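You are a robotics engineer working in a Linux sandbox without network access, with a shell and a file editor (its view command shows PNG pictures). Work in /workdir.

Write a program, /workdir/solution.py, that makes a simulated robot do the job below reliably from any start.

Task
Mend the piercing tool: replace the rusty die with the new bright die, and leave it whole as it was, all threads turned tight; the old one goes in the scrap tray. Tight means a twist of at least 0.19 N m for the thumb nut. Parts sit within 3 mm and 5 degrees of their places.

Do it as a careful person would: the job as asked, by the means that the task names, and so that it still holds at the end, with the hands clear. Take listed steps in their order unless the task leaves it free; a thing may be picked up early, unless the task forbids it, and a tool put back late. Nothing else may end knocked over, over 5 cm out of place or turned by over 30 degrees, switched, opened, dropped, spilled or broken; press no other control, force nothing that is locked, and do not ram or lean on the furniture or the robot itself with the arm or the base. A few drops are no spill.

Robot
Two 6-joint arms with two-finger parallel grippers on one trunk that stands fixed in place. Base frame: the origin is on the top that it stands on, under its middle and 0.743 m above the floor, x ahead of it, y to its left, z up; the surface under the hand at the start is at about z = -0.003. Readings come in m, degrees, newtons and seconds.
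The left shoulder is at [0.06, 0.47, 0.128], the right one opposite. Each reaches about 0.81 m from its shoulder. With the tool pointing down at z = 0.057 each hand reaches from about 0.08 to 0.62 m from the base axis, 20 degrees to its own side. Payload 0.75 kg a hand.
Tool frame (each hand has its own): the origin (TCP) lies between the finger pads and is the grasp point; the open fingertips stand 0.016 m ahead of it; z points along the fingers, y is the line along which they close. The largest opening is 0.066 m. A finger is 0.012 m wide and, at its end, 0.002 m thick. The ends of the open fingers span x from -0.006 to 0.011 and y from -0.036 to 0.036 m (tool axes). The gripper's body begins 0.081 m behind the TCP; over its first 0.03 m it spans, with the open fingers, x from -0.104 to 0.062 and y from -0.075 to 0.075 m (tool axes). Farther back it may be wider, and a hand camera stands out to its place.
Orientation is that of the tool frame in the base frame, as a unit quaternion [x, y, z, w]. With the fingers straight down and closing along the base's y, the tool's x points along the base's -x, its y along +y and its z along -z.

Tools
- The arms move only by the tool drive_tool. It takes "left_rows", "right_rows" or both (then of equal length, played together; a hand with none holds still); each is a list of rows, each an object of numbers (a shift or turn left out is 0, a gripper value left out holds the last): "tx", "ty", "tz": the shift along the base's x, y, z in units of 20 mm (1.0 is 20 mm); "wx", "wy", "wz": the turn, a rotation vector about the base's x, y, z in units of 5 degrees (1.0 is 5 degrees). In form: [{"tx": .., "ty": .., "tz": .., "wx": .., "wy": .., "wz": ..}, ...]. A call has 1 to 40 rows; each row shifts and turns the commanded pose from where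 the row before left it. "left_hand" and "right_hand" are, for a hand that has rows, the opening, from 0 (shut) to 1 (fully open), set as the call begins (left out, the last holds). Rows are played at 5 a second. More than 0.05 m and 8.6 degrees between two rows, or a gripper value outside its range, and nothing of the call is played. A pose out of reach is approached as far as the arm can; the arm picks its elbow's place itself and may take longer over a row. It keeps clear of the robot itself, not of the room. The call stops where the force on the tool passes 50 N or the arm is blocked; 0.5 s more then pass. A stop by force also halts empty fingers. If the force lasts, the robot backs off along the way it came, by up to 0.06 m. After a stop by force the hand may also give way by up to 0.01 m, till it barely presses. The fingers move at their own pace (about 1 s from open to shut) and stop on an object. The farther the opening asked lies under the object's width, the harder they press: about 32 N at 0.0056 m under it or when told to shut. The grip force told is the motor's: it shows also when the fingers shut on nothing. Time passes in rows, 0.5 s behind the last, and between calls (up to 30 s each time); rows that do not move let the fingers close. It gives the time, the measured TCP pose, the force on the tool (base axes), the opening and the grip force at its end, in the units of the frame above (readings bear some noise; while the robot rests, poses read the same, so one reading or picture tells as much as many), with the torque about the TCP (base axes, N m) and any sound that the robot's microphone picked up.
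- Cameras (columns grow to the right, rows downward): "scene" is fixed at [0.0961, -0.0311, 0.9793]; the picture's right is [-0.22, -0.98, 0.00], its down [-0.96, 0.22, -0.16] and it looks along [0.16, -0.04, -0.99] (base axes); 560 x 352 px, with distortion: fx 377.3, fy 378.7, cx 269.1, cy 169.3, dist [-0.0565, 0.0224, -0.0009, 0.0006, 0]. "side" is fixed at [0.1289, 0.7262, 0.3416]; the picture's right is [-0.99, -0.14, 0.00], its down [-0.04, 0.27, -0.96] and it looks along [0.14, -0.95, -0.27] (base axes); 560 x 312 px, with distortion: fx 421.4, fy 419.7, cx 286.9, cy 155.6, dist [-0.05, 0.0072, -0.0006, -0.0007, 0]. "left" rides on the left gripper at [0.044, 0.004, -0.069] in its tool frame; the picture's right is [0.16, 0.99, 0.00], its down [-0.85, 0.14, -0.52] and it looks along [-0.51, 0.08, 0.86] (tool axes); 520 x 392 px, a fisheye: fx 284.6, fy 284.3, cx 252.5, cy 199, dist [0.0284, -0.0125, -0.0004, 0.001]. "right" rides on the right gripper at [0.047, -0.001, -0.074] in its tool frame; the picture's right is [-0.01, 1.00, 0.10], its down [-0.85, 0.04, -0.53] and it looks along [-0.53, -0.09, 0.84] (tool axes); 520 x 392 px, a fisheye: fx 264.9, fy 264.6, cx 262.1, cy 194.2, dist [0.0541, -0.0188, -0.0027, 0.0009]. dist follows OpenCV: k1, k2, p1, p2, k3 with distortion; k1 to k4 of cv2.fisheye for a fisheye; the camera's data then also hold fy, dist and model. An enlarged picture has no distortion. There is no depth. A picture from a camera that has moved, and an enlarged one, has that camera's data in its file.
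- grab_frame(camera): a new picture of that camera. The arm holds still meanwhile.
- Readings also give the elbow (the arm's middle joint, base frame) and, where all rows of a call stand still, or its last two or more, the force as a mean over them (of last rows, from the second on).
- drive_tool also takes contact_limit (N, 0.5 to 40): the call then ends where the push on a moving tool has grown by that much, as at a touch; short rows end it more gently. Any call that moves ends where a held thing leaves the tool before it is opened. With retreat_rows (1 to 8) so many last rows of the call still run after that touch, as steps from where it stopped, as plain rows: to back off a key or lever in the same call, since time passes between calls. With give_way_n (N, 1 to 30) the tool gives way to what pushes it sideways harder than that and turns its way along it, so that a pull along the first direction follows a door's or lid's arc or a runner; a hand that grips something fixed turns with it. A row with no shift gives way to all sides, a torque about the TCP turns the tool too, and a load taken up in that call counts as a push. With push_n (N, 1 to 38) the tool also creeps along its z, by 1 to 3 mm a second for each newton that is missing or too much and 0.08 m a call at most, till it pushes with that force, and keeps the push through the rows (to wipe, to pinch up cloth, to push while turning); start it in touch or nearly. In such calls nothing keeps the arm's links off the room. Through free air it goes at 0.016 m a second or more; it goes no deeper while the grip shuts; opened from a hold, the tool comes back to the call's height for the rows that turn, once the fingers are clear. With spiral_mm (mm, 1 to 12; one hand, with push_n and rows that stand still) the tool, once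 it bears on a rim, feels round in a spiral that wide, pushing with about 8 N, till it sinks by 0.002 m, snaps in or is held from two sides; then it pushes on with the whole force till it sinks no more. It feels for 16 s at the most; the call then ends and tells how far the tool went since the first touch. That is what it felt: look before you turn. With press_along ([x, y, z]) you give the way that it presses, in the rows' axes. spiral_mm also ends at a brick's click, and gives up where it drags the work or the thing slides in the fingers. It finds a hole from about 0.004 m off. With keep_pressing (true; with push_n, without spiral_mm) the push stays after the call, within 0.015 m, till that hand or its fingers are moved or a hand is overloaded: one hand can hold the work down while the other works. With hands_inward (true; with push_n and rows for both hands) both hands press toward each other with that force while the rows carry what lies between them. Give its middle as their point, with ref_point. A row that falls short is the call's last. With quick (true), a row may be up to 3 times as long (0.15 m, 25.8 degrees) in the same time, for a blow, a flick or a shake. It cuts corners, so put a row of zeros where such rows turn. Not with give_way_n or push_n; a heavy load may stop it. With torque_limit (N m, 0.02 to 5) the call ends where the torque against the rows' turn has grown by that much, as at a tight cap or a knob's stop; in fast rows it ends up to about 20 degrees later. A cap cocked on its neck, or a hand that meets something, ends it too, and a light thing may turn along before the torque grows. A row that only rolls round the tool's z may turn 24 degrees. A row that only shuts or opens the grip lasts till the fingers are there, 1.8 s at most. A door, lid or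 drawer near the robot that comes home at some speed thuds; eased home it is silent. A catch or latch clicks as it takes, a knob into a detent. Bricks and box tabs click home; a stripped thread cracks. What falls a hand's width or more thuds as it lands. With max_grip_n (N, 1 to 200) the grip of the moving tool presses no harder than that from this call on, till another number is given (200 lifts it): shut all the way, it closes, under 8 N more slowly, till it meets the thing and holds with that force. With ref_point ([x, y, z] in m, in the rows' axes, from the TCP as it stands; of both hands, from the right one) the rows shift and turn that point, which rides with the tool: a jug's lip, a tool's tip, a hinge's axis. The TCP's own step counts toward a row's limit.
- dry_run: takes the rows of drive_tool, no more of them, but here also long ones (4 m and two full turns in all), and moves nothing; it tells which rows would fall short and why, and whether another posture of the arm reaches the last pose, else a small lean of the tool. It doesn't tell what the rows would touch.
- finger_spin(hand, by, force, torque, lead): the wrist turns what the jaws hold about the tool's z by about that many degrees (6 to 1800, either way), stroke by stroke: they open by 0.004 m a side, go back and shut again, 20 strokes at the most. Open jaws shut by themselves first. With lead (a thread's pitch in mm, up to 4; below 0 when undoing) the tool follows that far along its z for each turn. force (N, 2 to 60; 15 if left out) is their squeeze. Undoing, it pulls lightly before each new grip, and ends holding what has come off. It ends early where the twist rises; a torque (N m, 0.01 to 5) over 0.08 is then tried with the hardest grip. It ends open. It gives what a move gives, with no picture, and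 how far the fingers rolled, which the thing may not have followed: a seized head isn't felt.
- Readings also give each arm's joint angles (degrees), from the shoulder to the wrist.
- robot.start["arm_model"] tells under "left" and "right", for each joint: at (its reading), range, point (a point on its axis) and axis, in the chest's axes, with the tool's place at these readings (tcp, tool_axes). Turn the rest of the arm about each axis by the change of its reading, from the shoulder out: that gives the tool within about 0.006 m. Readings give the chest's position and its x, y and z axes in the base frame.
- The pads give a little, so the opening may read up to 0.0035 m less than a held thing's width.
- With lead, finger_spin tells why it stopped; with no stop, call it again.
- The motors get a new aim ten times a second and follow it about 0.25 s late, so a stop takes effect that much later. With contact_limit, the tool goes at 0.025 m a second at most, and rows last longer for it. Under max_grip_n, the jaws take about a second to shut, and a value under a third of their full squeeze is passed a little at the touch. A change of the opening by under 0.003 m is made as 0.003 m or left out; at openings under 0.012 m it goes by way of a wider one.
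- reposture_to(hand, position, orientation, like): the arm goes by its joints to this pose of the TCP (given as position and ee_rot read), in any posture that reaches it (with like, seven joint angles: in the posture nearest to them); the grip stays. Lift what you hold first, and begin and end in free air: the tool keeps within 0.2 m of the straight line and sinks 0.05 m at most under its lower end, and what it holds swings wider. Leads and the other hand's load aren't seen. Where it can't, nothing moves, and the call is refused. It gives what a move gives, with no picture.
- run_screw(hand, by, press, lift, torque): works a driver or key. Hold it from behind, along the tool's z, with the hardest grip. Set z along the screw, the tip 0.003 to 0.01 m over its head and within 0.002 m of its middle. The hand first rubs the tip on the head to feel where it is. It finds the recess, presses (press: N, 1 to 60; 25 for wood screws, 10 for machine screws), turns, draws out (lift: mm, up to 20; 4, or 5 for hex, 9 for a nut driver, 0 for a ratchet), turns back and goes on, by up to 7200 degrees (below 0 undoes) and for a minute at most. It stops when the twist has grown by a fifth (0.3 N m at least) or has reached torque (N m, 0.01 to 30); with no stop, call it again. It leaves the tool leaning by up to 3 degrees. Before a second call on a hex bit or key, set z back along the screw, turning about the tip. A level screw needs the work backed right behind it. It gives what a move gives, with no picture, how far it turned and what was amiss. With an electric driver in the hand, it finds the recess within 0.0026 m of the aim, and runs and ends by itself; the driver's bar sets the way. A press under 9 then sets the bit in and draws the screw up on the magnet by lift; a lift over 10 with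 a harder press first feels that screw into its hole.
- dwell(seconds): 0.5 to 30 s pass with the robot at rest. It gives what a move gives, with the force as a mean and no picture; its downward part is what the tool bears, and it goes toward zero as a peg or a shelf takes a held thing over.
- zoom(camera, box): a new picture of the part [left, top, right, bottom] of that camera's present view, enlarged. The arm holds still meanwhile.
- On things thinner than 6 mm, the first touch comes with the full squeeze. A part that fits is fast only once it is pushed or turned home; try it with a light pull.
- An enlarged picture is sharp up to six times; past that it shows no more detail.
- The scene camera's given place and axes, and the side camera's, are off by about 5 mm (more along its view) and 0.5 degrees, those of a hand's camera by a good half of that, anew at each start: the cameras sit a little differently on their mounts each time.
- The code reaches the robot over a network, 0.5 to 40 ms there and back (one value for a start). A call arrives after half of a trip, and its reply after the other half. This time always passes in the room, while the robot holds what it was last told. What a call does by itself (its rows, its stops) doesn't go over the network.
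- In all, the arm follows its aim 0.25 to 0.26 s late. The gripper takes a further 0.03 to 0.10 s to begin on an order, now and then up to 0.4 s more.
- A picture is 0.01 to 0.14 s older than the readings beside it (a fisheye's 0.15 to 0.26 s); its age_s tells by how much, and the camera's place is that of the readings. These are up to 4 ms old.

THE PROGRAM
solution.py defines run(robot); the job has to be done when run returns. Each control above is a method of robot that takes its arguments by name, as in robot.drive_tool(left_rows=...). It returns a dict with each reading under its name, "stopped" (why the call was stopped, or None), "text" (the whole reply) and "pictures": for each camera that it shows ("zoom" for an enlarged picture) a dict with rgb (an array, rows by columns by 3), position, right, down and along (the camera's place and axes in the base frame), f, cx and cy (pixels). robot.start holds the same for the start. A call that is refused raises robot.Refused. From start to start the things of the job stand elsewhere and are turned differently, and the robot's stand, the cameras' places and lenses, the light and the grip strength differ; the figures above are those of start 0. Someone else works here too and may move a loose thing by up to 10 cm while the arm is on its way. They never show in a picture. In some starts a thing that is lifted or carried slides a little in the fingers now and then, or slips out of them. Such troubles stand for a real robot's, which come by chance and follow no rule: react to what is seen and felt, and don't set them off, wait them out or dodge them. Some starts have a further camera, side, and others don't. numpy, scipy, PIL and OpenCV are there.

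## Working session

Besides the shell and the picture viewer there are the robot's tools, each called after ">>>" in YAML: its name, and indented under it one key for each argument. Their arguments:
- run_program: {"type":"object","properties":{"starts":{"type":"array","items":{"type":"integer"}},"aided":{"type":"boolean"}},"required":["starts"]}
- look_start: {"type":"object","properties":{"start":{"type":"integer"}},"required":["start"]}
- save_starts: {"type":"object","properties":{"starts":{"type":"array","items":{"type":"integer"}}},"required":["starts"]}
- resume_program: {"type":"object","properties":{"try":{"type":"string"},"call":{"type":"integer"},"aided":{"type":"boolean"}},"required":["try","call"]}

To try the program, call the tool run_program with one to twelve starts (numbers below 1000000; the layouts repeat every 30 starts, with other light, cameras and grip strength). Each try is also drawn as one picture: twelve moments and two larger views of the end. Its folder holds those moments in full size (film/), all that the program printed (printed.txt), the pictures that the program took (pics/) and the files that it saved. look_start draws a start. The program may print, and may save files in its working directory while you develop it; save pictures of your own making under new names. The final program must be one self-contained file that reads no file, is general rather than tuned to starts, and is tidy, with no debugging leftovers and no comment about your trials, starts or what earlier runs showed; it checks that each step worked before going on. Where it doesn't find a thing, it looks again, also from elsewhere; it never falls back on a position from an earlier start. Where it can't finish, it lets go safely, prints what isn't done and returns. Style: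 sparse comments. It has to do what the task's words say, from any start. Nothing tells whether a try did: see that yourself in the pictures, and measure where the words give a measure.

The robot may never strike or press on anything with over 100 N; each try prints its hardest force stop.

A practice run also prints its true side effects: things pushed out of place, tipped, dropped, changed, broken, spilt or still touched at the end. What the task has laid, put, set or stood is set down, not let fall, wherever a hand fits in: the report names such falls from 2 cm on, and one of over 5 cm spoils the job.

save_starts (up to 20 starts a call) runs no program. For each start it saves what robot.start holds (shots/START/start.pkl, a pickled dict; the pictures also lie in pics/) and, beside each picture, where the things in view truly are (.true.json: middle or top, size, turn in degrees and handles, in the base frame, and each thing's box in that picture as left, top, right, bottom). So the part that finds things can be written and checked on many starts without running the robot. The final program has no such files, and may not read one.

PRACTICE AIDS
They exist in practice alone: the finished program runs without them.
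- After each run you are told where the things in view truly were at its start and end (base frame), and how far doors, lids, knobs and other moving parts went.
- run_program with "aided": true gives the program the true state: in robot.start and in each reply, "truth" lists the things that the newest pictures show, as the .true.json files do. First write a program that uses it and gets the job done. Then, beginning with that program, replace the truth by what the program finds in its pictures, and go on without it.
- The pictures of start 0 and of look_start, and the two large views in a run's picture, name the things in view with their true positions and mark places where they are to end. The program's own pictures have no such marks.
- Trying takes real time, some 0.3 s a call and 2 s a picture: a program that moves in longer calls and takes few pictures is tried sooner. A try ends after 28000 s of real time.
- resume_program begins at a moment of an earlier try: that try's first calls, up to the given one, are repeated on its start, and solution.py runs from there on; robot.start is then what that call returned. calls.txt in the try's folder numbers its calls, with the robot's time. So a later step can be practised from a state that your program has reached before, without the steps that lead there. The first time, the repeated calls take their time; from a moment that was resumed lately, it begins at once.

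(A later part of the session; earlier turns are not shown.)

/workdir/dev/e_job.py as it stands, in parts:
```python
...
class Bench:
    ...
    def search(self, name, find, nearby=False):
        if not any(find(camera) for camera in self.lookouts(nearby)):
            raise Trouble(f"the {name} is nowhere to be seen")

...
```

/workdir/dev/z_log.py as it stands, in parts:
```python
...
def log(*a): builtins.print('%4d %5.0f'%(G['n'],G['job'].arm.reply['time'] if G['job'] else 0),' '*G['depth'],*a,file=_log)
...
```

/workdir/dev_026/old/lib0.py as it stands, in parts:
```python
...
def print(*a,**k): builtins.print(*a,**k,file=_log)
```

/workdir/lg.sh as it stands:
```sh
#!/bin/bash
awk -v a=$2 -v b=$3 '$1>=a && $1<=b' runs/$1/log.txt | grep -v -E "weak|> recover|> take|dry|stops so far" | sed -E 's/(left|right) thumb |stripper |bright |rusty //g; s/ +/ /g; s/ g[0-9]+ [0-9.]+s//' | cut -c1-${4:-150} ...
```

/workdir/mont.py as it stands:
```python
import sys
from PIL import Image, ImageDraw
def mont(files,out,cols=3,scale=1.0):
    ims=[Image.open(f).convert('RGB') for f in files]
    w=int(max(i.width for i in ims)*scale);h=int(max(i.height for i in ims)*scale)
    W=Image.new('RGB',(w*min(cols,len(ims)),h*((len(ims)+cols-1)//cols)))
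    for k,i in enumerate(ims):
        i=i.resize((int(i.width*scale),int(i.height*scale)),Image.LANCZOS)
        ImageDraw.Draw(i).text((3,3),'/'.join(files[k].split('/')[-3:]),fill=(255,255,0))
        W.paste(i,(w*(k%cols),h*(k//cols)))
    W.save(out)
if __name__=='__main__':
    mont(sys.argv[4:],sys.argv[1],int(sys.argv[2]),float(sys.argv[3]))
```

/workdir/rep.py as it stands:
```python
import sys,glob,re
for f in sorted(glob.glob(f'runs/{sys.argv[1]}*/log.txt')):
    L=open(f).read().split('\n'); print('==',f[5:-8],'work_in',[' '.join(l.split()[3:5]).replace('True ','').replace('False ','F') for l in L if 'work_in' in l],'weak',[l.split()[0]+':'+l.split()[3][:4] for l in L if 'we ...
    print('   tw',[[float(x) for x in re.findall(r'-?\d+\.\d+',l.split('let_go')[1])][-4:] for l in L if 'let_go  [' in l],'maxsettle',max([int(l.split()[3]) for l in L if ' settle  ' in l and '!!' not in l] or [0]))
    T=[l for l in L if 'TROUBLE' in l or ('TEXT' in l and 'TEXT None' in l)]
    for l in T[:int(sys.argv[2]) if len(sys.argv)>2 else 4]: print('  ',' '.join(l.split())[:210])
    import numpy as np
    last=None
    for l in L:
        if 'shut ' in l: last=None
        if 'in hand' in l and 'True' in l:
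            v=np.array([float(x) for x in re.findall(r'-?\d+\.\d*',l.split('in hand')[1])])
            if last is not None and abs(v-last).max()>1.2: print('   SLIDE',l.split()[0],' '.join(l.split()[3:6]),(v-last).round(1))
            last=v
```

>>> run_program:
  starts: [190,1028,1062,1018,1021,1051,1096,1022,1049,1005,1092,1014]

```text
start 190: the program ran to its end; ended at 836 s after 814 calls; force stops 0; side effects: none; picture: runs/035_start190/film.png
truly, at the start (base frame, m): bright die middle [0.285, -0.267, 0.005], turned 136.0 degrees; stripper plate middle [0.325, -0.08, 0.035], turned -85.0 degrees; thumb nut middle [0.322, -0.04, 0.049], turned -85.0 degrees; thumb nut middle [0.329, -0.12, 0.051], turned 147.0 degrees; rusty die middle [0.325, -0.08, 0.02], turned -85.0 degrees; scrap tray top [0.207, 0.056, -0.003], turned -90.0 degrees; scrap tray middle [0.207, 0.056, 0.008], turned -90.0 degrees; tool leaflet middle [0.552, -0.106, 0.116], turned -103.0 degrees
truly, at the end (base frame, m): bright die middle [0.325, -0.08, 0.02], turned -85.0 degrees; stripper plate middle [0.326, -0.079, 0.035], turned -85.0 degrees; thumb nut middle [0.322, -0.04, 0.049], turned -47.0 degrees; thumb nut middle [0.329, -0.12, 0.049], turned -135.0 degrees; rusty die middle [0.209, 0.035, 0.006], turned -106.0 degrees; scrap tray top [0.207, 0.058, -0.003], turned -90.0 degrees; die bench bin middle [0.583, 0.519, 0.024], turned -30.0 degrees
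Done: the bright die is fitted, both nuts are tight and the rusty die is in the scrap tray.

start 1028: the program ran to its end; ended at 963 s after 908 calls; force stops 1, the hardest at 68 N; side effects: none; picture: runs/035_start1028/film.png
truly, at the start (base frame, m): bright die middle [0.134, -0.076, 0.003], turned 42.0 degrees; stripper plate middle [0.289, -0.121, 0.036], turned -86.0 degrees; thumb nut middle [0.286, -0.081, 0.05], turned 111.0 degrees; thumb nut middle [0.292, -0.162, 0.05], turned -86.0 degrees; rusty die middle [0.289, -0.121, 0.021], turned -86.0 degrees; scrap tray top [0.223, 0.127, -0.002], turned -83.0 degrees; scrap tray middle [0.223, 0.127, 0.008], turned -83.0 degrees; tool leaflet middle [0.592, -0.071, 0.125], turned -85.0 degrees
truly, at the end (base frame, m): bright die middle [0.289, -0.121, 0.021], turned -86.0 degrees; stripper plate middle [0.29, -0.121, 0.036], turned -86.0 degrees; thumb nut middle [0.286, -0.081, 0.05], turned -145.0 degrees; thumb nut middle [0.292, -0.162, 0.05], turned -71.0 degrees; rusty die middle [0.184, -0.161, 0.02], turned -23.0 degrees; scrap tray top [0.187, -0.157, 0.011], turned 4.0 degrees; scrap tray middle [0.186, -0.157, 0.021], turned 4.0 degrees; die bench bin middle [0.61, 0.437, 0.025], turned -110.0 degrees
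Done: the bright die is fitted, both nuts are tight and the rusty die is in the scrap tray.

start 1062: the program ran to its end; ended at 846 s after 805 calls; force stops 0; side effects: none; picture: runs/035_start1062/film.png
truly, at the start (base frame, m): bright die middle [0.014, -0.187, 0.007], turned -64.0 degrees; stripper plate middle [0.217, -0.074, 0.041], turned -88.0 degrees; thumb nut middle [0.215, -0.032, 0.057], turned -173.0 degrees; thumb nut middle [0.218, -0.116, 0.055], turned -88.0 degrees; rusty die middle [0.217, -0.074, 0.025], turned -88.0 degrees; scrap tray top [0.215, 0.169, 0.001], turned -67.0 degrees; tool leaflet middle [0.57, -0.145, 0.134], turned -87.0 degrees; scrap tray middle [0.215, 0.169, 0.011], turned -67.0 degrees
truly, at the end (base frame, m): bright die middle [0.217, -0.074, 0.025], turned -88.0 degrees; stripper plate middle [0.217, -0.074, 0.041], turned -88.0 degrees; thumb nut middle [0.215, -0.032, 0.055], turned 161.0 degrees; thumb nut middle [0.218, -0.116, 0.055], turned 179.0 degrees; rusty die middle [0.212, 0.161, 0.01], turned -106.0 degrees; scrap tray top [0.215, 0.173, 0.001], turned -67.0 degrees; scrap tray middle [0.215, 0.173, 0.011], turned -67.0 degrees; die bench bin middle [0.535, 0.525, 0.026], turned -26.0 degrees
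Done: the bright die is fitted, both nuts are tight and the rusty die is in the scrap tray.

start 1018: the program ran to its end; ended at 652 s after 649 calls; force stops 0; side effects: none; picture: runs/035_start1018/film.png
truly, at the start (base frame, m): bright die middle [0.052, -0.272, 0.008], turned -157.0 degrees; stripper plate middle [0.259, -0.211, 0.043], turned -96.0 degrees; thumb nut middle [0.263, -0.168, 0.057], turned -96.0 degrees; thumb nut middle [0.254, -0.253, 0.058], turned -125.0 degrees; rusty die middle [0.259, -0.211, 0.027], turned -96.0 degrees; scrap tray top [0.162, -0.087, 0.002], turned -104.0 degrees; tool leaflet middle [0.492, -0.282, 0.134], turned -86.0 degrees; die bench bin middle [0.684, 0.306, 0.026], turned -62.0 degrees; scrap tray middle [0.162, -0.087, 0.013], turned -104.0 degrees
truly, at the end (base frame, m): bright die middle [0.259, -0.211, 0.027], turned -96.0 degrees; stripper plate middle [0.259, -0.211, 0.043], turned -96.0 degrees; thumb nut middle [0.263, -0.168, 0.057], turned -45.0 degrees; thumb nut middle [0.254, -0.253, 0.057], turned -33.0 degrees; rusty die middle [0.161, -0.102, 0.012], turned -105.0 degrees; scrap tray top [0.162, -0.087, 0.002], turned -104.0 degrees; tool leaflet middle [0.492, -0.282, 0.134], turned -86.0 degrees
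Done: the bright die is fitted, both nuts are tight and the rusty die is in the scrap tray.

start 1021: the program ran to its end; ended at 687 s after 650 calls; force stops 0; side effects: none; picture: runs/035_start1021/film.png
truly, at the start (base frame, m): bright die middle [0.079, -0.162, 0.01], turned 88.0 degrees; stripper plate middle [0.228, -0.171, 0.045], turned -95.0 degrees; thumb nut middle [0.232, -0.129, 0.06], turned 67.0 degrees; thumb nut middle [0.224, -0.213, 0.06], turned -45.0 degrees; rusty die middle [0.228, -0.171, 0.029], turned -95.0 degrees; scrap tray top [0.145, 0.055, 0.004], turned -89.0 degrees; tool leaflet middle [0.545, -0.219, 0.143], turned -98.0 degrees; die bench bin middle [0.618, 0.376, 0.029], turned -116.0 degrees
truly, at the end (base frame, m): bright die middle [0.228, -0.171, 0.029], turned -95.0 degrees; stripper plate middle [0.228, -0.171, 0.045], turned -95.0 degrees; thumb nut middle [0.232, -0.129, 0.059], turned 7.0 degrees; thumb nut middle [0.224, -0.213, 0.059], turned -61.0 degrees; rusty die middle [0.145, 0.036, 0.014], turned -101.0 degrees; scrap tray top [0.145, 0.055, 0.004], turned -89.0 degrees; tool leaflet middle [0.545, -0.219, 0.143], turned -98.0 degrees
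Done: the bright die is fitted, both nuts are tight and the rusty die is in the scrap tray.

start 1051: the program ran to its end; ended at 710 s after 661 calls; force stops 0; side effects: none; picture: runs/035_start1051/film.png
truly, at the start (base frame, m): bright die middle [0.079, -0.162, 0.01], turned 88.0 degrees; stripper plate middle [0.228, -0.171, 0.045], turned -95.0 degrees; thumb nut middle [0.232, -0.129, 0.06], turned 67.0 degrees; thumb nut middle [0.224, -0.213, 0.06], turned -45.0 degrees; rusty die middle [0.228, -0.171, 0.029], turned -95.0 degrees; scrap tray top [0.145, 0.055, 0.004], turned -89.0 degrees; die bench bin middle [0.618, 0.376, 0.029], turned -116.0 degrees; tool leaflet middle [0.545, -0.219, 0.143], turned -98.0 degrees
truly, at the end (base frame, m): bright die middle [0.227, -0.171, 0.029], turned -95.0 degrees; stripper plate middle [0.228, -0.171, 0.045], turned -95.0 degrees; thumb nut middle [0.232, -0.129, 0.059], turned 6.0 degrees; thumb nut middle [0.224, -0.213, 0.059], turned -60.0 degrees; rusty die middle [0.146, 0.04, 0.014], turned -99.0 degrees; scrap tray top [0.145, 0.055, 0.004], turned -89.0 degrees; tool leaflet middle [0.545, -0.219, 0.143], turned -98.0 degrees
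Done: the bright die is fitted, both nuts are tight and the rusty die is in the scrap tray.

start 1096: the program ran to its end; ended at 746 s after 702 calls; force stops 0; side effects: none; picture: runs/035_start1096/film.png
truly, at the start (base frame, m): bright die middle [0.136, -0.305, 0.0], turned -55.0 degrees; stripper plate middle [0.226, -0.173, 0.034], turned -93.0 degrees; thumb nut middle [0.229, -0.132, 0.048], turned 104.0 degrees; thumb nut middle [0.224, -0.214, 0.049], turned -70.0 degrees; rusty die middle [0.226, -0.173, 0.018], turned -93.0 degrees; scrap tray top [0.219, 0.051, -0.005], turned -104.0 degrees; die bench bin middle [0.605, 0.401, 0.019], turned -48.0 degrees; tool leaflet middle [0.445, -0.107, 0.133], turned -85.0 degrees
truly, at the end (base frame, m): bright die middle [0.227, -0.173, 0.018], turned -93.0 degrees; stripper plate middle [0.227, -0.173, 0.033], turned -93.0 degrees; thumb nut middle [0.229, -0.132, 0.047], turned -2.0 degrees; thumb nut middle [0.224, -0.214, 0.047], turned 148.0 degrees; rusty die middle [0.214, 0.03, 0.005], turned -107.0 degrees; scrap tray top [0.219, 0.051, -0.005], turned -104.0 degrees; die bench bin middle [0.605, 0.401, 0.019], turned -48.0 degrees
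Done: the bright die is fitted, both nuts are tight and the rusty die is in the scrap tray.

start 1022: the program ran to its end; ended at 887 s after 847 calls; force stops 0; side effects: none; picture: runs/035_start1022/film.png
truly, at the start (base frame, m): bright die middle [0.164, -0.032, 0.007], turned -46.0 degrees; stripper plate middle [0.233, -0.061, 0.039], turned -96.0 degrees; thumb nut middle [0.238, -0.021, 0.053], turned -96.0 degrees; thumb nut middle [0.229, -0.101, 0.053], turned 107.0 degrees; rusty die middle [0.233, -0.061, 0.024], turned -96.0 degrees; scrap tray top [0.129, 0.149, 0.001], turned -95.0 degrees; tool leaflet middle [0.522, -0.206, 0.128], turned -115.0 degrees; scrap tray middle [0.129, 0.149, 0.012], turned -95.0 degrees
truly, at the end (base frame, m): bright die middle [0.233, -0.061, 0.024], turned -96.0 degrees; stripper plate middle [0.234, -0.061, 0.039], turned -96.0 degrees; thumb nut middle [0.238, -0.021, 0.053], turned 102.0 degrees; thumb nut middle [0.229, -0.101, 0.053], turned -39.0 degrees; rusty die middle [0.127, 0.143, 0.01], turned -96.0 degrees; scrap tray top [0.129, 0.149, 0.001], turned -95.0 degrees; scrap tray middle [0.129, 0.149, 0.012], turned -95.0 degrees
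Done: the bright die is fitted, both nuts are tight and the rusty die is in the scrap tray.

start 1049: the program ran to its end; ended at 806 s after 786 calls; force stops 0; side effects: none; picture: runs/035_start1049/film.png
truly, at the start (base frame, m): bright die middle [0.067, -0.258, 0.005], turned 115.0 degrees; stripper plate middle [0.227, -0.031, 0.039], turned -94.0 degrees; thumb nut middle [0.23, 0.011, 0.055], turned -83.0 degrees; thumb nut middle [0.223, -0.074, 0.055], turned -9.0 degrees; rusty die middle [0.227, -0.031, 0.023], turned -94.0 degrees; scrap tray top [0.214, 0.178, -0.001], turned -93.0 degrees; tool leaflet middle [0.443, -0.128, 0.126], turned -85.0 degrees; scrap tray middle [0.214, 0.178, 0.011], turned -93.0 degrees
truly, at the end (base frame, m): bright die middle [0.226, -0.031, 0.023], turned -94.0 degrees; stripper plate middle [0.227, -0.031, 0.039], turned -94.0 degrees; thumb nut middle [0.23, 0.011, 0.054], turned 52.0 degrees; thumb nut middle [0.223, -0.074, 0.054], turned 134.0 degrees; rusty die middle [0.218, 0.178, 0.009], turned -103.0 degrees; scrap tray top [0.215, 0.182, -0.001], turned -93.0 degrees; scrap tray middle [0.215, 0.182, 0.011], turned -93.0 degrees; tool leaflet middle [0.443, -0.128, 0.126], turned -85.0 degrees
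Done: the bright die is fitted, both nuts are tight and the rusty die is in the scrap tray.

start 1005: the program ran to its end; ended at 747 s after 724 calls; force stops 0; side effects: none; picture: runs/035_start1005/film.png
truly, at the start (base frame, m): bright die middle [0.426, -0.286, 0.002], turned -58.0 degrees; stripper plate middle [0.32, -0.156, 0.036], turned -85.0 degrees; thumb nut middle [0.316, -0.115, 0.052], turned 33.0 degrees; thumb nut middle [0.323, -0.198, 0.052], turned 46.0 degrees; rusty die middle [0.32, -0.156, 0.021], turned -85.0 degrees; scrap tray top [0.197, 0.103, -0.004], turned -73.0 degrees; scrap tray middle [0.197, 0.103, 0.007], turned -73.0 degrees; tool leaflet middle [0.549, -0.074, 0.121], turned -78.0 degrees
truly, at the end (base frame, m): bright die middle [0.32, -0.156, 0.021], turned -85.0 degrees; stripper plate middle [0.32, -0.157, 0.036], turned -85.0 degrees; thumb nut middle [0.316, -0.115, 0.05], turned 74.0 degrees; thumb nut middle [0.323, -0.198, 0.05], turned 100.0 degrees; rusty die middle [0.206, 0.082, 0.006], turned -104.0 degrees; scrap tray top [0.197, 0.103, -0.004], turned -73.0 degrees; die bench bin middle [0.589, 0.476, 0.021], turned -61.0 degrees; scrap tray middle [0.197, 0.103, 0.007], turned -73.0 degrees
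Done: the bright die is fitted, both nuts are tight and the rusty die is in the scrap tray.

start 1092: the program ran to its end; ended at 816 s after 803 calls; force stops 0; side effects: none; picture: runs/035_start1092/film.png
truly, at the start (base frame, m): bright die middle [0.013, -0.187, 0.007], turned -64.0 degrees; stripper plate middle [0.217, -0.074, 0.041], turned -88.0 degrees; thumb nut middle [0.215, -0.032, 0.057], turned -173.0 degrees; thumb nut middle [0.218, -0.116, 0.055], turned -88.0 degrees; rusty die middle [0.217, -0.074, 0.025], turned -88.0 degrees; scrap tray top [0.215, 0.169, 0.001], turned -67.0 degrees; tool leaflet middle [0.57, -0.145, 0.134], turned -87.0 degrees; scrap tray middle [0.215, 0.169, 0.011], turned -67.0 degrees
truly, at the end (base frame, m): bright die middle [0.217, -0.074, 0.025], turned -88.0 degrees; stripper plate middle [0.217, -0.074, 0.041], turned -88.0 degrees; thumb nut middle [0.215, -0.032, 0.055], turned 150.0 degrees; thumb nut middle [0.218, -0.116, 0.055], turned 163.0 degrees; rusty die middle [0.217, 0.152, 0.01], turned -105.0 degrees; scrap tray top [0.215, 0.169, 0.001], turned -67.0 degrees; scrap tray middle [0.215, 0.169, 0.011], turned -67.0 degrees; die bench bin middle [0.535, 0.525, 0.026], turned -26.0 degrees
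Done: the bright die is fitted, both nuts are tight and the rusty die is in the scrap tray.

start 1014: the program ran to its end; ended at 796 s after 770 calls; force stops 0; side effects: none; picture: runs/035_start1014/film.png
truly, at the start (base frame, m): bright die middle [0.378, -0.243, 0.002], turned -110.0 degrees; stripper plate middle [0.321, -0.123, 0.036], turned -91.0 degrees; thumb nut middle [0.322, -0.081, 0.051], turned -91.0 degrees; thumb nut middle [0.32, -0.166, 0.051], turned -91.0 degrees; rusty die middle [0.321, -0.123, 0.02], turned -91.0 degrees; scrap tray top [0.38, 0.126, -0.004], turned -67.0 degrees; scrap tray middle [0.38, 0.126, 0.006], turned -67.0 degrees; tool leaflet middle [0.614, -0.235, 0.122], turned -78.0 degrees
truly, at the end (base frame, m): bright die middle [0.321, -0.123, 0.02], turned -91.0 degrees; stripper plate middle [0.321, -0.124, 0.036], turned -91.0 degrees; thumb nut middle [0.322, -0.081, 0.051], turned 170.0 degrees; thumb nut middle [0.32, -0.166, 0.051], turned 157.0 degrees; rusty die middle [0.385, 0.126, 0.005], turned -122.0 degrees; scrap tray top [0.381, 0.128, -0.004], turned -67.0 degrees; scrap tray middle [0.381, 0.128, 0.006], turned -67.0 degrees
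Done: the bright die is fitted, both nuts are tight and the rusty die is in the scrap tray.
```

```bash
cd /workdir && python3 rep.py 035 5 | grep -v "stops so far" | cut -c1-240; grep -n "> scrap" runs/035_start1028/log.txt
```

```text
== 035_start1005 work_in ['6', '13'] weak ['7:0.77', '7:0.65', '7:0.77', '7:0.64', '7:0.62', '7:0.62', '229:0.77', '229:0.77', '266:0.68', '266:0.69', '270:0.70', '270:0.70'] F []
   tw [[0.34, 0.44, 0.41, 0.52], [0.02, 0.42, 0.42, 0.49]] maxsettle 12
== 035_start1014 work_in ['6', 'F23', 'F21', '14'] weak ['7:0.82', '7:0.76', '7:0.70', '7:0.77', '375:0.73', '375:0.75', '420:0.72', '420:0.72', '459:0.72', '459:0.77', '463:0.69', '463:0.70'] F []
   tw [[0.34, 0.42, 0.42, 0.46], [0.31, 0.34, 0.37, 0.48]] maxsettle 13
== 035_start1018 work_in ['6', '12'] weak ['7:0.80', '7:0.73', '7:0.79', '7:0.69', '258:0.79', '258:0.79'] F []
   tw [[0.44, 0.43, 0.44, 0.47], [0.3, 0.25, 0.16, 0.49]] maxsettle 12
== 035_start1021 work_in ['6', '22'] weak ['7:0.81', '7:0.75', '190:0.92'] F [28.3, 27.9]
   tw [[0.3, 0.32, 0.44, 0.47], [0.31, 0.41, 0.39, 0.46]] maxsettle 12
   181 216 !! TROUBLE in put_aside stripper plate : a move ended early (stopped in row 2 (right hand): the held thing left the tool; the commanded pose is now the measured one) | hand [ 1.2 -0.2 93.6] yaw 179.5 ti
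   SLIDE 294 bright die True [ 0.8 -0.   2.5 -3.   0. ]
== 035_start1022 work_in ['6', '13'] weak ['7:0.77', '7:0.71', '7:0.74', '7:0.71', '117:0.79', '117:0.79', '303:0.68', '303:0.73', '388:0.07', '388:0.58', '388:0.74', '388:0.74'] F []
   tw [[0.4, 0.43, 0.43, 0.51], [0.3, 0.36, 0.41, 0.46]] maxsettle 13
   379 397 !! TROUBLE in insert stripper plate : a move ended early (stopped in row 4 (right hand): the held thing left the tool; the commanded pose is now the measured one) | hand [ 69.7 -21.1 93.9] yaw 89.0 tilt
   404 428 !! TROUBLE in take stripper plate : the stripper plate is not where it was | hand [235.4 238.8 97.3] yaw -108.2 tilt 148.4 w 0.054
   SLIDE 336 bright die True [ 0.4 -0.   1.7 -1.8  0.2]
== 035_start1028 work_in ['6', 'F21', '25'] weak ['7:0.77', '7:0.80', '283:0.79', '304:0.78', '345:0.13', '345:0.67', '350:0.68', '350:0.70', '355:0.70', '355:0.70', '358:0.55', '358:0.55'] F []
   tw [[0.29, 0.37, 0.41, 0.43], [0.3, 0.37, 0.43, 0.47]] maxsettle 14
   336 369 !! TROUBLE in shut : a move ended early (stopped in row 1 (right hand): the force on the tool passed its limit at 68 N (the readings are from after the stop); the commanded pose is now the measured one)
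   SLIDE 726 right thumb nut [  5.   -0.2  -0.2 -13.3   1.2]
== 035_start1049 work_in ['6', '33'] weak ['7:0.83', '7:0.74', '7:0.79', '7:0.71', '387:0.77', '393:0.79', '439:0.78'] F []
   tw [[0.11, 0.38, 0.4, 0.51], [0.4, 0.44, 0.43, 0.5]] maxsettle 15
== 035_start1051 work_in ['5', '25'] weak ['7:0.86', '7:0.74', '7:0.78', '7:0.74', '178:0.76', '258:0.80', '262:0.78', '262:0.78', '269:0.73', '269:0.74', '273:0.72', '273:0.72'] F [28.5]
   tw [[0.41, 0.41, 0.33, 0.5], [0.32, 0.36, 0.4, 0.43]] maxsettle 9
   262 293 !! TROUBLE in settle : a pose is out of reach | hand [ 6.5 -137.3 38.9] yaw 3.0 tilt 172.4 w 0.0481
   262 293 !! TROUBLE in take bright die : the fingers do not get round the bright die | hand [ 6.5 -137.3 38.9] yaw 3.0 tilt 172.4 w 0.0481
== 035_start1062 work_in ['6', '18'] weak ['7:0.75', '7:0.77', '7:0.76', '333:0.79', '333:0.79', '356:0.71', '356:0.70', '366:0.77', '366:0.74', '366:0.73', '366:0.71', '404:0.78'] F []
   tw [[0.29, 0.38, 0.45, 0.52], [0.29, 0.34, 0.38, 0.45]] maxsettle 11
   357 385 !! TROUBLE in insert bright die : a move ended early (stopped in row 7 (right hand): the held thing left the tool; the commanded pose is now the measured one) | hand [ 100.4 -200.8 107. ] yaw -156.1 til
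   SLIDE 403 bright die True [ 0.7 -0.1  3.5 -2.7  0.3]
== 035_start1092 work_in ['6', '12'] weak ['7:0.96', '7:0.75', '7:0.78', '13:0.28', '92:0.76', '92:0.77', '312:0.29', '312:0.39', '314:0.84', '314:0.80', '314:0.72'] F []
   tw [[0.34, 0.36, 0.44, 0.46], [0.3, 0.32, 0.38, 0.48]] maxsettle 12
   353 382 !! TROUBLE in insert bright die : the bright die needs another grip | hand [ 61.9 -30.1 69.3] yaw 90.1 tilt 176.5 w 0.0585
   SLIDE 342 bright die True [ 0.8  0.   1.9 -3.4 -0. ]
== 035_start1096 work_in ['6', '22'] weak ['7:0.72', '7:0.78', '7:0.70', '7:0.76', '279:0.77', '279:0.79', '304:0.84', '304:0.70', '304:0.72', '304:0.64'] F [27.8]
   tw [[0.11, 0.15, 0.41, 0.49], [0.34, 0.36, 0.41, 0.51]] maxsettle 5
   295 330 !! TROUBLE in insert bright die : a move ended early (stopped in row 6 (right hand): the held thing left the tool; the commanded pose is now the measured one) | hand [131.7 -78.5 84.6] yaw -141.1 tilt 1
== 035_start190 work_in ['7', 'F21', '19'] weak ['7:0.73', '7:0.69', '13:0.57', '327:0.80', '371:0.79'] F []
   tw [[0.12, 0.35, 0.41, 0.47], [0.29, 0.35, 0.38, 0.45]] maxsettle 15
   222 259 !! TROUBLE in lift : a move ended early (stopped in row 1 (right hand): the held thing left the tool; the commanded pose is now the measured one) | hand [-1.1 0.6 81.1] yaw -179.8 tilt 179.5 w 0.0
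   SLIDE 501 left thumb nut [ 0.5 -0.   1.4 -2.   0.2]
129: 254   292  > scrap rusty die
```

View /workdir/runs/035_start1028/film.png

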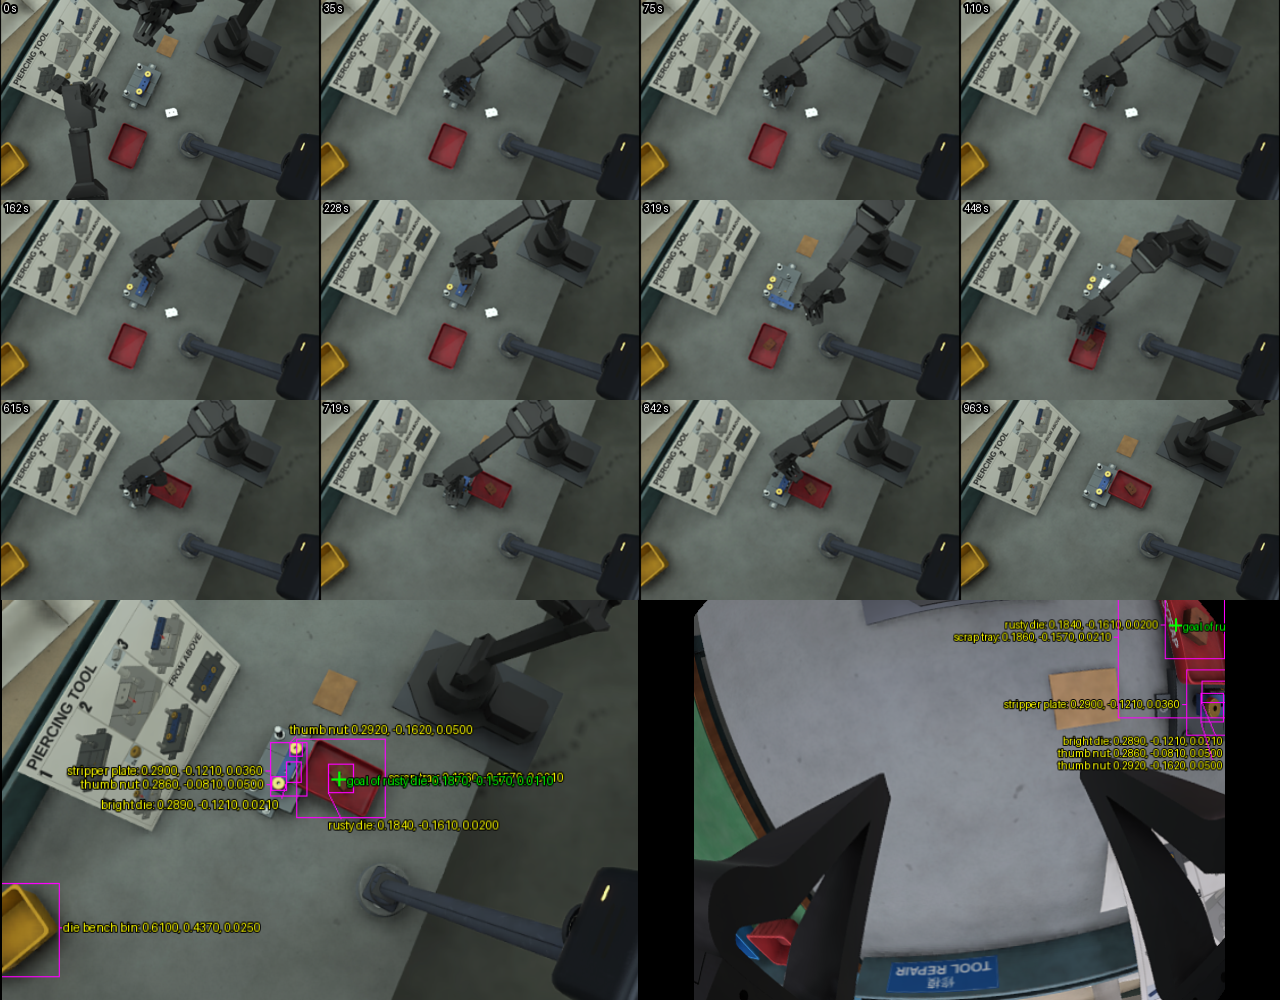

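```bash
cd /workdir && ./lg.sh 035_start1028 318 530 170; ./lg.sh 035_start1028 200 240 140 | tail -8
```

```text
 320 354 lower 6 [ 0.26 -0.08 0.54 0.08 -0.26 -0.19] [-1.2 -1.2 12.6]
 320 354 work_in True 6 [ 0.26 -0.08 0.54 0.08 -0.26 -0.19] [-1.2 -1.2 12.6]
 322 357 let_go 
 324 358 locate 0.80/246 h1.00 [ 1.37 0.42 -1.15 -2.41 -3.22 1.39]
 325 358 sight die True 0.96/187 h1.00 [-0.1 0.4 17.6] yaw -0.1 tilt 0.3
 326 358 choose plate [-69.6 -20.7 40.3] yaw 90.3 tilt 179.7 open 42
 330 363 locate 0.98/169 h1.00 [ 1.82 1.14 -1.55 -2.19 -3.31 0.8 ]
 331 363 sight plate True 1.00/208 h1.00 [-69.6 -20.6 22.1] yaw -89.4 tilt 0.3
 332 366 settle 1 [ 0.21 1.41 1.44 0.41 -0.16 -0.28]
 334 366 sight plate True 1.00/208 h1.00 [-69.6 -20.2 22.2] yaw -89.8 tilt 0.3
 335 368 settle 1 [-0.6 0.17 0.43 -0.11 0.17 0.03]
 336 369 !! TROUBLE in shut : a move ended early (stopped in row 1 (right hand): the force on the tool passed its limit at 68 N (the readings are from after the stop); th
 340 373 choose plate [-69.7 -20.3 40.1] yaw 90.2 tilt 179.7 open 42
 344 376 locate 0.98/168 h1.00 [ 1.81 1.19 -1.34 -2.09 -3.16 0.96]
 345 376 sight plate True 0.67/99 h1.00 [-47.1 0.9 8.5] yaw -3.7 tilt 3.2
 346 376 choose plate [-47.8 0.2 26.3] yaw 176.3 tilt 176.8 open 42
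 349 380 locate 0.89/243 h1.00 [ 1.88 1.12 -0.97 -2.17 -3.52 0.88]
 350 380 sight plate True 0.68/47 h1.00 [-42.3 6.5 7.9] yaw -3.3 tilt 4.8
 351 380 choose plate [-42.3 5. 26.3] yaw 176.7 tilt 175.2 open 42
 354 383 locate 0.89/245 h1.00 [ 1.68 1.51 -0.6 -2.13 -3.46 0.96]
 355 383 sight plate True 0.70/39 h1.00 [-41. 7.6 8. ] yaw -1.4 tilt 2.9
 356 387 settle 1 [-0.53 -1.26 1.74 0.14 -0.13 -0.01]
 358 387 sight plate False 0.55/29 h1.00 [-41. 7.6 8. ] yaw -1.4 tilt 2.9
 360 387 find plate False 0.43/131 h1.00 [-41. 7.6 8. ] yaw -1.4 tilt 2.9
 360 387 !! TROUBLE in take plate : the plate is not where it was | hand [-39.6 5.5 44.4] yaw 178.7 tilt 177.0 w 0.0432
 367 399 find plate True 1.00/276 h1.00 [-160.1 -18.7 -12.8] yaw -83.2 tilt 5.3
 368 399 choose plate [-160.9 -20.2 5. ] yaw 96.8 tilt 174.7 open 42
 371 425 sight plate True 0.99/222 h0.94 [-159.4 -21.8 -1.1] yaw -82.1 tilt 0.5
 372 425 choose plate [-159.6 -21.8 16.7] yaw 97.9 tilt 179.5 open 42
 375 428 sight plate True 1.00/208 h1.00 [-160.7 -21.3 0.2] yaw -82.5 tilt 0.1
 377 432 settle 2 [-0.43 -0.73 -0.02 -0.03 0.1 0.02]
 379 432 sight plate True 1.00/208 h1.00 [-160.9 -20.8 0.9] yaw -83.0 tilt 0.2
 391 442 !! TROUBLE in settle : the hand meets something | hand [-162.4 -20.7 21.2] yaw 97.1 tilt 179.5 w 0.0416
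 393 449 shut 2 0.0326 30.3
 398 453 lift 0.8 of 10.0 [-1.4 0. 2. ]
 398 453 !! TROUBLE in take plate : the plate does not come up | hand [-161.8 -22.3 21.6] yaw 96.6 tilt 178.4 w 0.033
 400 456 > insert plate
 402 456 sight plate True 0.97/198 h0.97 [-151.4 -24.2 39.9] yaw -84.1 tilt 5.7 in hand [ 0.27 -1.59 20.27] [0.19 0.08]
 406 466 settle 2 [-0.54 -0.87 -1.06 -0.45 0.1 0.02]
 408 467 locate 0.84/181 h1.00 [ 1.41 0.21 -1.39 -2.36 -3.28 1.28]
 411 470 settle 3 [ 0.29 -0.47 1.14 -0.02 -0.18 0.11]
 413 471 sight plate True 0.98/198 h0.92 [-0.7 -0.7 58.9] yaw 0.4 tilt 0.6 in hand [ 0.32 -1.66 20.45] [0.28 0.58]
 414 471 locate 0.67/169 h1.00 [ 1.33 -0.03 -1.24 -2.5 -3.25 1.34]
 416 474 settle 2 [-0.29 -0.11 -0.5 -0.14 0.08 0.12]
 423 479 lower 7 [ 0.61 0.39 10.95 0.28 -0.15 -0.19] [ 0.4 -2. 9.7]
 437 502 work_in False 21 [ 0.51 0.39 10.95 0.28 -0.14 0.05] [ 1.6 2.2 -0.3]
 440 505 lift 12.0 of 12.9 [ 0. 2.2 -8.8]
 442 506 sight plate True 0.98/199 h0.92 [-0.4 0.7 58.6] yaw 0.2 tilt 0.6 in hand [ 0.49 -1.59 20.27] [-0.11 0.41]
 445 509 settle 3 [-0.2 0.16 -0.71 0.12 0.09 0.03]
 447 509 sight plate True 0.98/199 h0.92 [-0.1 -0.2 57.4] yaw 0.0 tilt 0.2 in hand [ 0.51 -1.58 20.26] [-0.19 0.27]
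 448 509 locate 0.67/163 h1.00 [ 1.33 0.16 -1.29 -2.56 -3.22 1.34]
 462 522 settle 14 [-0.36 -0.34 -0.75 0.13 0.26 0.1 ]
 467 526 lower 5 [ 1.84 1.16 17.7 0.58 -0.77 0.21] [1.1 0.9 4.7]
 476 536 lower 6 [ 0.54 0.36 11.1 0.49 -0.54 -0.12] [-0.5 -0.5 7.3]
 487 547 lower 8 [ 0.04 0.36 0.6 0.57 -0.45 -0.12] [ 0.9 -1.1 3.7]
 487 547 work_in True 25 [ 0.04 0.36 0.6 0.57 -0.45 -0.12] [ 0.9 -1.1 3.7]
 489 550 let_go 
 491 551 locate 0.71/277 h1.00 [ 1.24 0.16 -0.99 -2.51 -3.16 1.31]
 492 551 sight plate True 1.00/202 h1.00 [-0.5 0.5 35.6] yaw 0.0 tilt 0.6
 493 551 choose nut [-33.1 49.2 43.3] yaw -180.0 tilt 179.9 open 32
 497 555 locate 0.70/270 h1.00 [ 1.04 0.39 -1.39 -2.65 -3.13 0.82]
 498 555 sight nut True 0.92/449 h1.00 [-32.9 49. 22.7] yaw -160.4 tilt 0.1
 499 559 settle 1 [-0.43 0.73 0.61 0.15 -0.25 -0.03]
 501 560 sight nut True 0.91/447 h1.00 [-33. 49.4 22.4] yaw -160.8 tilt 0.2
 507 565 settle 6 [ 0.01 -0.49 -0.77 -0.04 0.15 -0.04]
 509 567 shut 2 0.025 31.4
 511 569 lift 7.7 of 10.0 [ 0.8 1.4 -3.1]
 511 569 > start_thread nut
 513 569 sight nut True 0.93/389 h0.92 [-31.9 48. 30.9] yaw -160.6 tilt 0.7 in hand [-0.17 -0. 19.52] [-0.02 -0.17]
 517 576 locate 0.94/264 h1.00 [ 1.51 1.02 -1.2 -2.25 -3.23 0.98]
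 521 580 settle 4 [ 0.16 -0.28 -1.25 -0.09 0.05 -0.04]
 523 580 sight nut True 0.92/388 h1.00 [-39.6 -0. 62.8] yaw -37.1 tilt 0.2 in hand [-0.18 -0.02 19.52] [ 0.06 -0.11]
 524 580 locate 0.94/249 h1.00 [ 1.56 0.73 -1.37 -2.3 -3.23 1.06]

 227 264 sight plate True 0.99/188 h0.97 [-69.1 -21. 73.8] yaw -90.2 tilt 0.9 in hand [-0.51 -0.03 18.14] [ 0.1 -0.34]
 228 267 settle 1 [-0.09 -0.25 1.14 0.07 -0.23 -0.46]
 231 270 settle 3 [ 0.61 -0.25 -1.06 -0.05 -0.12 -0.46]
 234 272 lower 3 [ 1.11 1.45 0.74 0.4 -0.21 0.01] [1. 1.5 8.3]
 236 274 let_go 
 238 275 sight plate True 1.00/208 h1.00 [-69.6 -20.7 22.5] yaw -89.7 tilt 0.3
 239 275 choose die [ 0. 0. 40.7] yaw 180.0 tilt 180.0 open 46
```

```bash
cd /workdir && python3 mont.py m1.png 3 0.9 runs/035_start1028/z/{0334,0344,0366,0371,0379,0402}.jpg; grep -n "tray" runs/035_start1028/log.txt | cut -c1-200; python3 - <<'E'
import glob,re,numpy as np
from collections import defaultdict
D=defaultdict(list)
for f in sorted(glob.glob('runs/02[3-9]*/log.txt')+glob.glob('runs/03*/log.txt')):
    u=None;name=None
    for l in open(f):
        if m:=re.search(r'unit ([\d.]+)',l): u=float(m[1])
        if m:=re.search(r'> (take|unscrew|tighten) \w+ (\w+)',l): name=m[2]+('' if m[1]=='take' else '_stud')
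        if 'let fall' in l: name=None
        if (m:=re.search(r' shut +\d ([\d.]+) ',l)) and name:
            w={'plate':29.7,'die':33.4,'thumb':26.04,'thumb_stud':26.04}[name]*u; d=float(m[1])*1000-w
            if abs(d)<5: D[name].append((d,f[5:-8],l.split()[0]))
for k,v in D.items(): print(k,len(v),np.percentile([x[0] for x in v],(0,1,10,50,90,99,100)).round(1),sorted(v)[-3:])
E
```

```text
6:   9     8   find_tray  True [221.54 127.59  25.  ] [110.09 158.93]
132: 261   298   find_tray  True [223.83 123.48  25.  ] [109.39 160.14]
thumb_stud 1332 [-2.4 -2.1 -1.8 -1.3 -0.9 -0.7 -0.5] [(-0.4634679999999989, '023_start120', '504'), (-0.4634679999999989, '023_start120', '662'), (-0.4634679999999989, '023_start120', '71')]
plate 174 [-0.8 -0.7 -0.4 -0.1  0.1  0.9  2.9] [(0.3435099999999984, '023_start120', '366'), (2.5703299999999913, '035_start1028', '393'), (2.90315, '026_start157', '194')]
die 178 [-1.1 -1.  -0.6 -0.3 -0.1  0.1  0.1] [(0.04970000000000141, '029_start186', '298'), (0.11121999999999588, '023_start120', '275'), (0.11121999999999588, '023_start120', '319')]
thumb 210 [-4.7 -2.3 -1.8 -1.4 -0.9 -0.8 -0.5] [(-0.7493680000000005, '035_start190', '649'), (-0.6634680000000017, '023_start120', '426'), (-0.4634679999999989, '023_start120', '594')]
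```

View /workdir/m1.png

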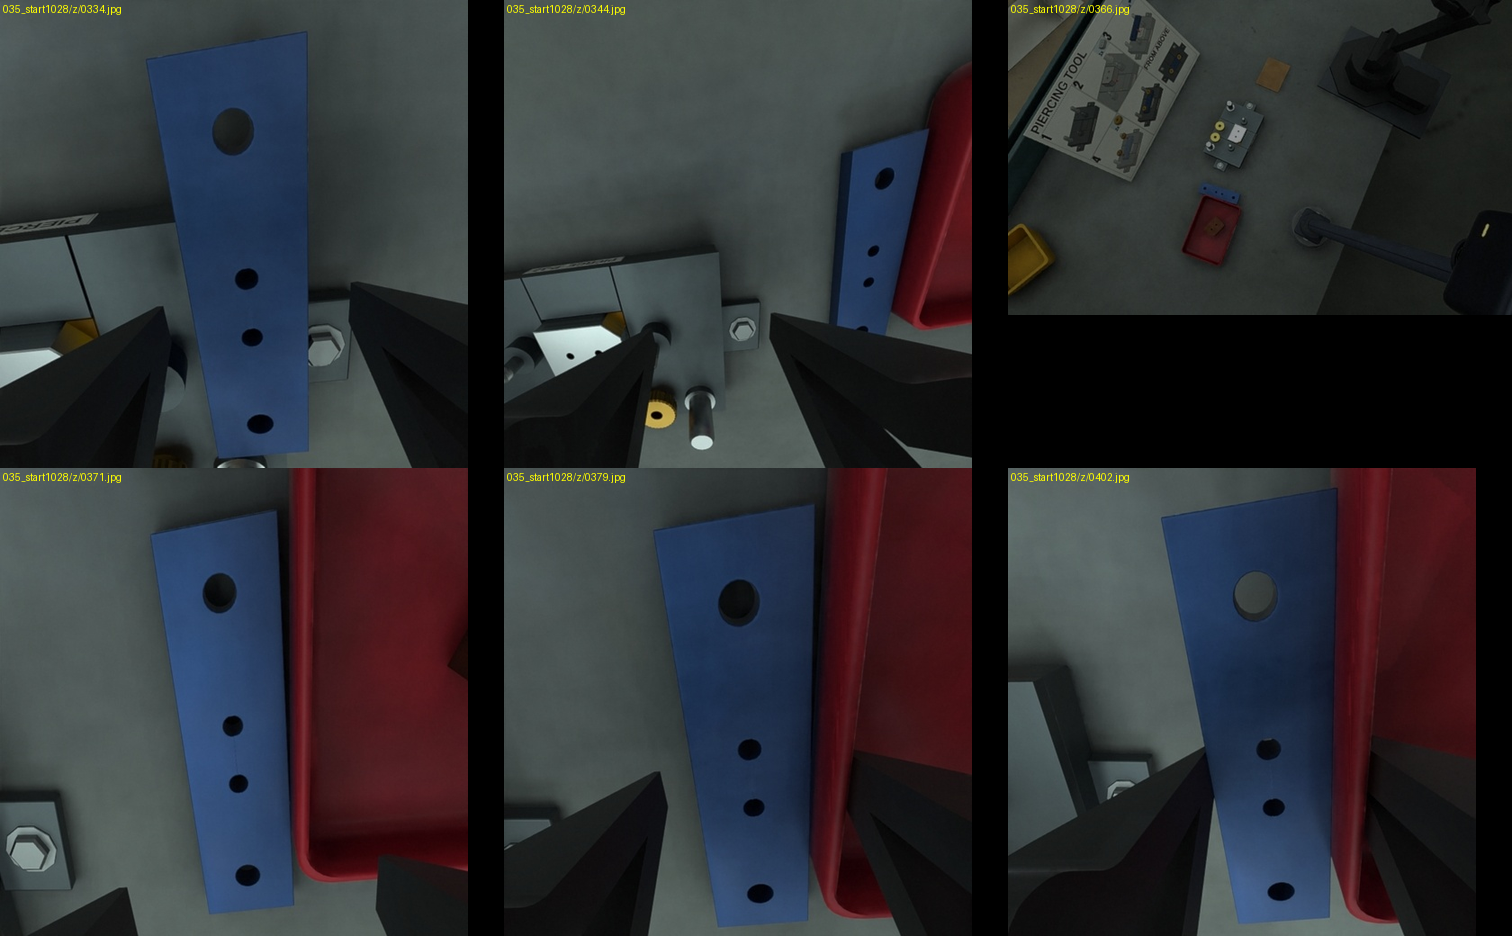

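```bash
cd /workdir && ./lg.sh 026_start157 176 200 150; sed -n 334,338p runs/035_start1028/calls.txt; cat > solution.py <<'E'
def run(robot):
    def show(r):
        print(r['time'], r.get('stopped'), r['right_position'], r['right_wrist_force'], r['right_gripper_width'], r['right_gripper_force'], [(t['centre'],t['yaw'],t['tilt']) for t in r.get('truth') or [] if t['name']=='stripper plate'][:1])
    show(robot.start)
    show(robot.drive_tool(right_rows=[dict(tx=0.,ty=0.,tz=0.,wx=0.,wy=0.,wz=0.)], right_hand=0.0, max_grip_n=200))
    show(robot.grab_frame(camera='right'))
    raise SystemError('replay only')
E
```

```text
 177 211 lower 4 [ 0.31 0.33 1.48 0.18 -0.19 -0.02] [-1.9 -0.1 7.1]
 179 214 let_go 
 181 214 sight nut True 0.87/431 h1.00 [32.5 48.2 23.3] yaw -138.3 tilt 0.2
 182 214 choose plate [ 0. 0. 52.5] yaw 180.0 tilt 180.0 open 43
 186 218 locate 0.94/289 h1.00 [13.44 12.41 5.3 0.45 -2.28 1.51]
 187 218 sight plate True 1.00/201 h1.00 [-0.4 0.4 35.5] yaw 0.1 tilt 0.1
 188 220 settle 1 [ 0.75 -0.97 1.54 0. -0.2 0.07]
 190 221 sight plate True 1.00/201 h1.00 [-0.4 0.2 36.2] yaw -0.2 tilt 0.1
 192 223 settle 2 [ 0.52 -0.21 -0.38 -0.04 0. 0.05]
 194 225 shut 2 0.0344 32.8
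 197 228 lift 21.9 of 24.7 [ 0.5 0.2 -5.5]
 197 228 > put_aside plate
 199 229 sight plate True 1.00/189 h1.00 [ 0.1 -1.7 57. ] yaw -0.0 tilt 1.3 in hand [-1.23 -0.62 17.5 ] [0.31 2.12]
 200 229 choose plate [ 68. -23.1 38.9] yaw 90.2 tilt 177.9 open 41

334 366.5 s zoom
335 367.9 s drive_tool
336 369.1 s drive_tool
337 369.9 s drive_tool
338 370.8 s drive_tool
```

>>> resume_program:
  try: "035_start1028"
  call: 335
  aided: true

```text
start 1028: the program crashed; ended at 369 s after 2 calls; force stops 0; side effects: pt stripper is still touched; picture: runs/036_start1028/film.png
truly, at the start (base frame, m): bright die middle [0.134, -0.076, 0.003], turned 42.0 degrees; stripper plate middle [0.289, -0.121, 0.036], turned -86.0 degrees; thumb nut middle [0.286, -0.081, 0.05], turned 111.0 degrees; thumb nut middle [0.292, -0.162, 0.05], turned -86.0 degrees; rusty die middle [0.289, -0.121, 0.021], turned -86.0 degrees; scrap tray top [0.223, 0.127, -0.002], turned -83.0 degrees; scrap tray middle [0.223, 0.127, 0.008], turned -83.0 degrees; tool leaflet middle [0.592, -0.071, 0.125], turned -85.0 degrees
truly, at the end (base frame, m): bright die middle [0.289, -0.121, 0.021], turned -86.0 degrees; stripper plate middle [0.263, -0.053, 0.023], turned -175.0 degrees; thumb nut middle [0.336, -0.084, 0.025], turned 103.0 degrees; thumb nut middle [0.341, -0.117, 0.025], turned -89.0 degrees; rusty die middle [0.22, 0.121, 0.007], turned -106.0 degrees; scrap tray top [0.223, 0.127, -0.002], turned -83.0 degrees; scrap tray middle [0.223, 0.127, 0.008], turned -83.0 degrees; tool leaflet middle [0.592, -0.071, 0.125], turned -85.0 degrees; die bench bin middle [0.61, 0.437, 0.025], turned -110.0 degrees
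367.9 None [0.2601, -0.0536, 0.0384] [-0.2, 0.2, 1.2] 0.0432 0.1 [([0.263, -0.053, 0.023], -175.0, 0)]
368.8 None [0.2597, -0.054, 0.0374] [-0.8, -0.1, 3.1] 0.0298 30.7 [([0.263, -0.053, 0.023], -175.0, 0)]
Traceback (most recent call last):
  File "solution.py", line 6, in run
    show(robot.grab_frame(camera='right'))
    ~~~~^^^^^^^^^^^^^^^^^^^^^^^^^^^^^^^^^^
  File "solution.py", line 3, in show
    print(r['time'], r.get('stopped'), r['right_position'], r['right_wrist_force'], r['right_gripper_width'], r['right_gripper_force'], [(t['centre'],t['yaw'],t['tilt']) for t in r.get('truth') or [] if t['name']=='stripper plate'][:1])
          ~^^^^^^^^
KeyError: 'time'
```

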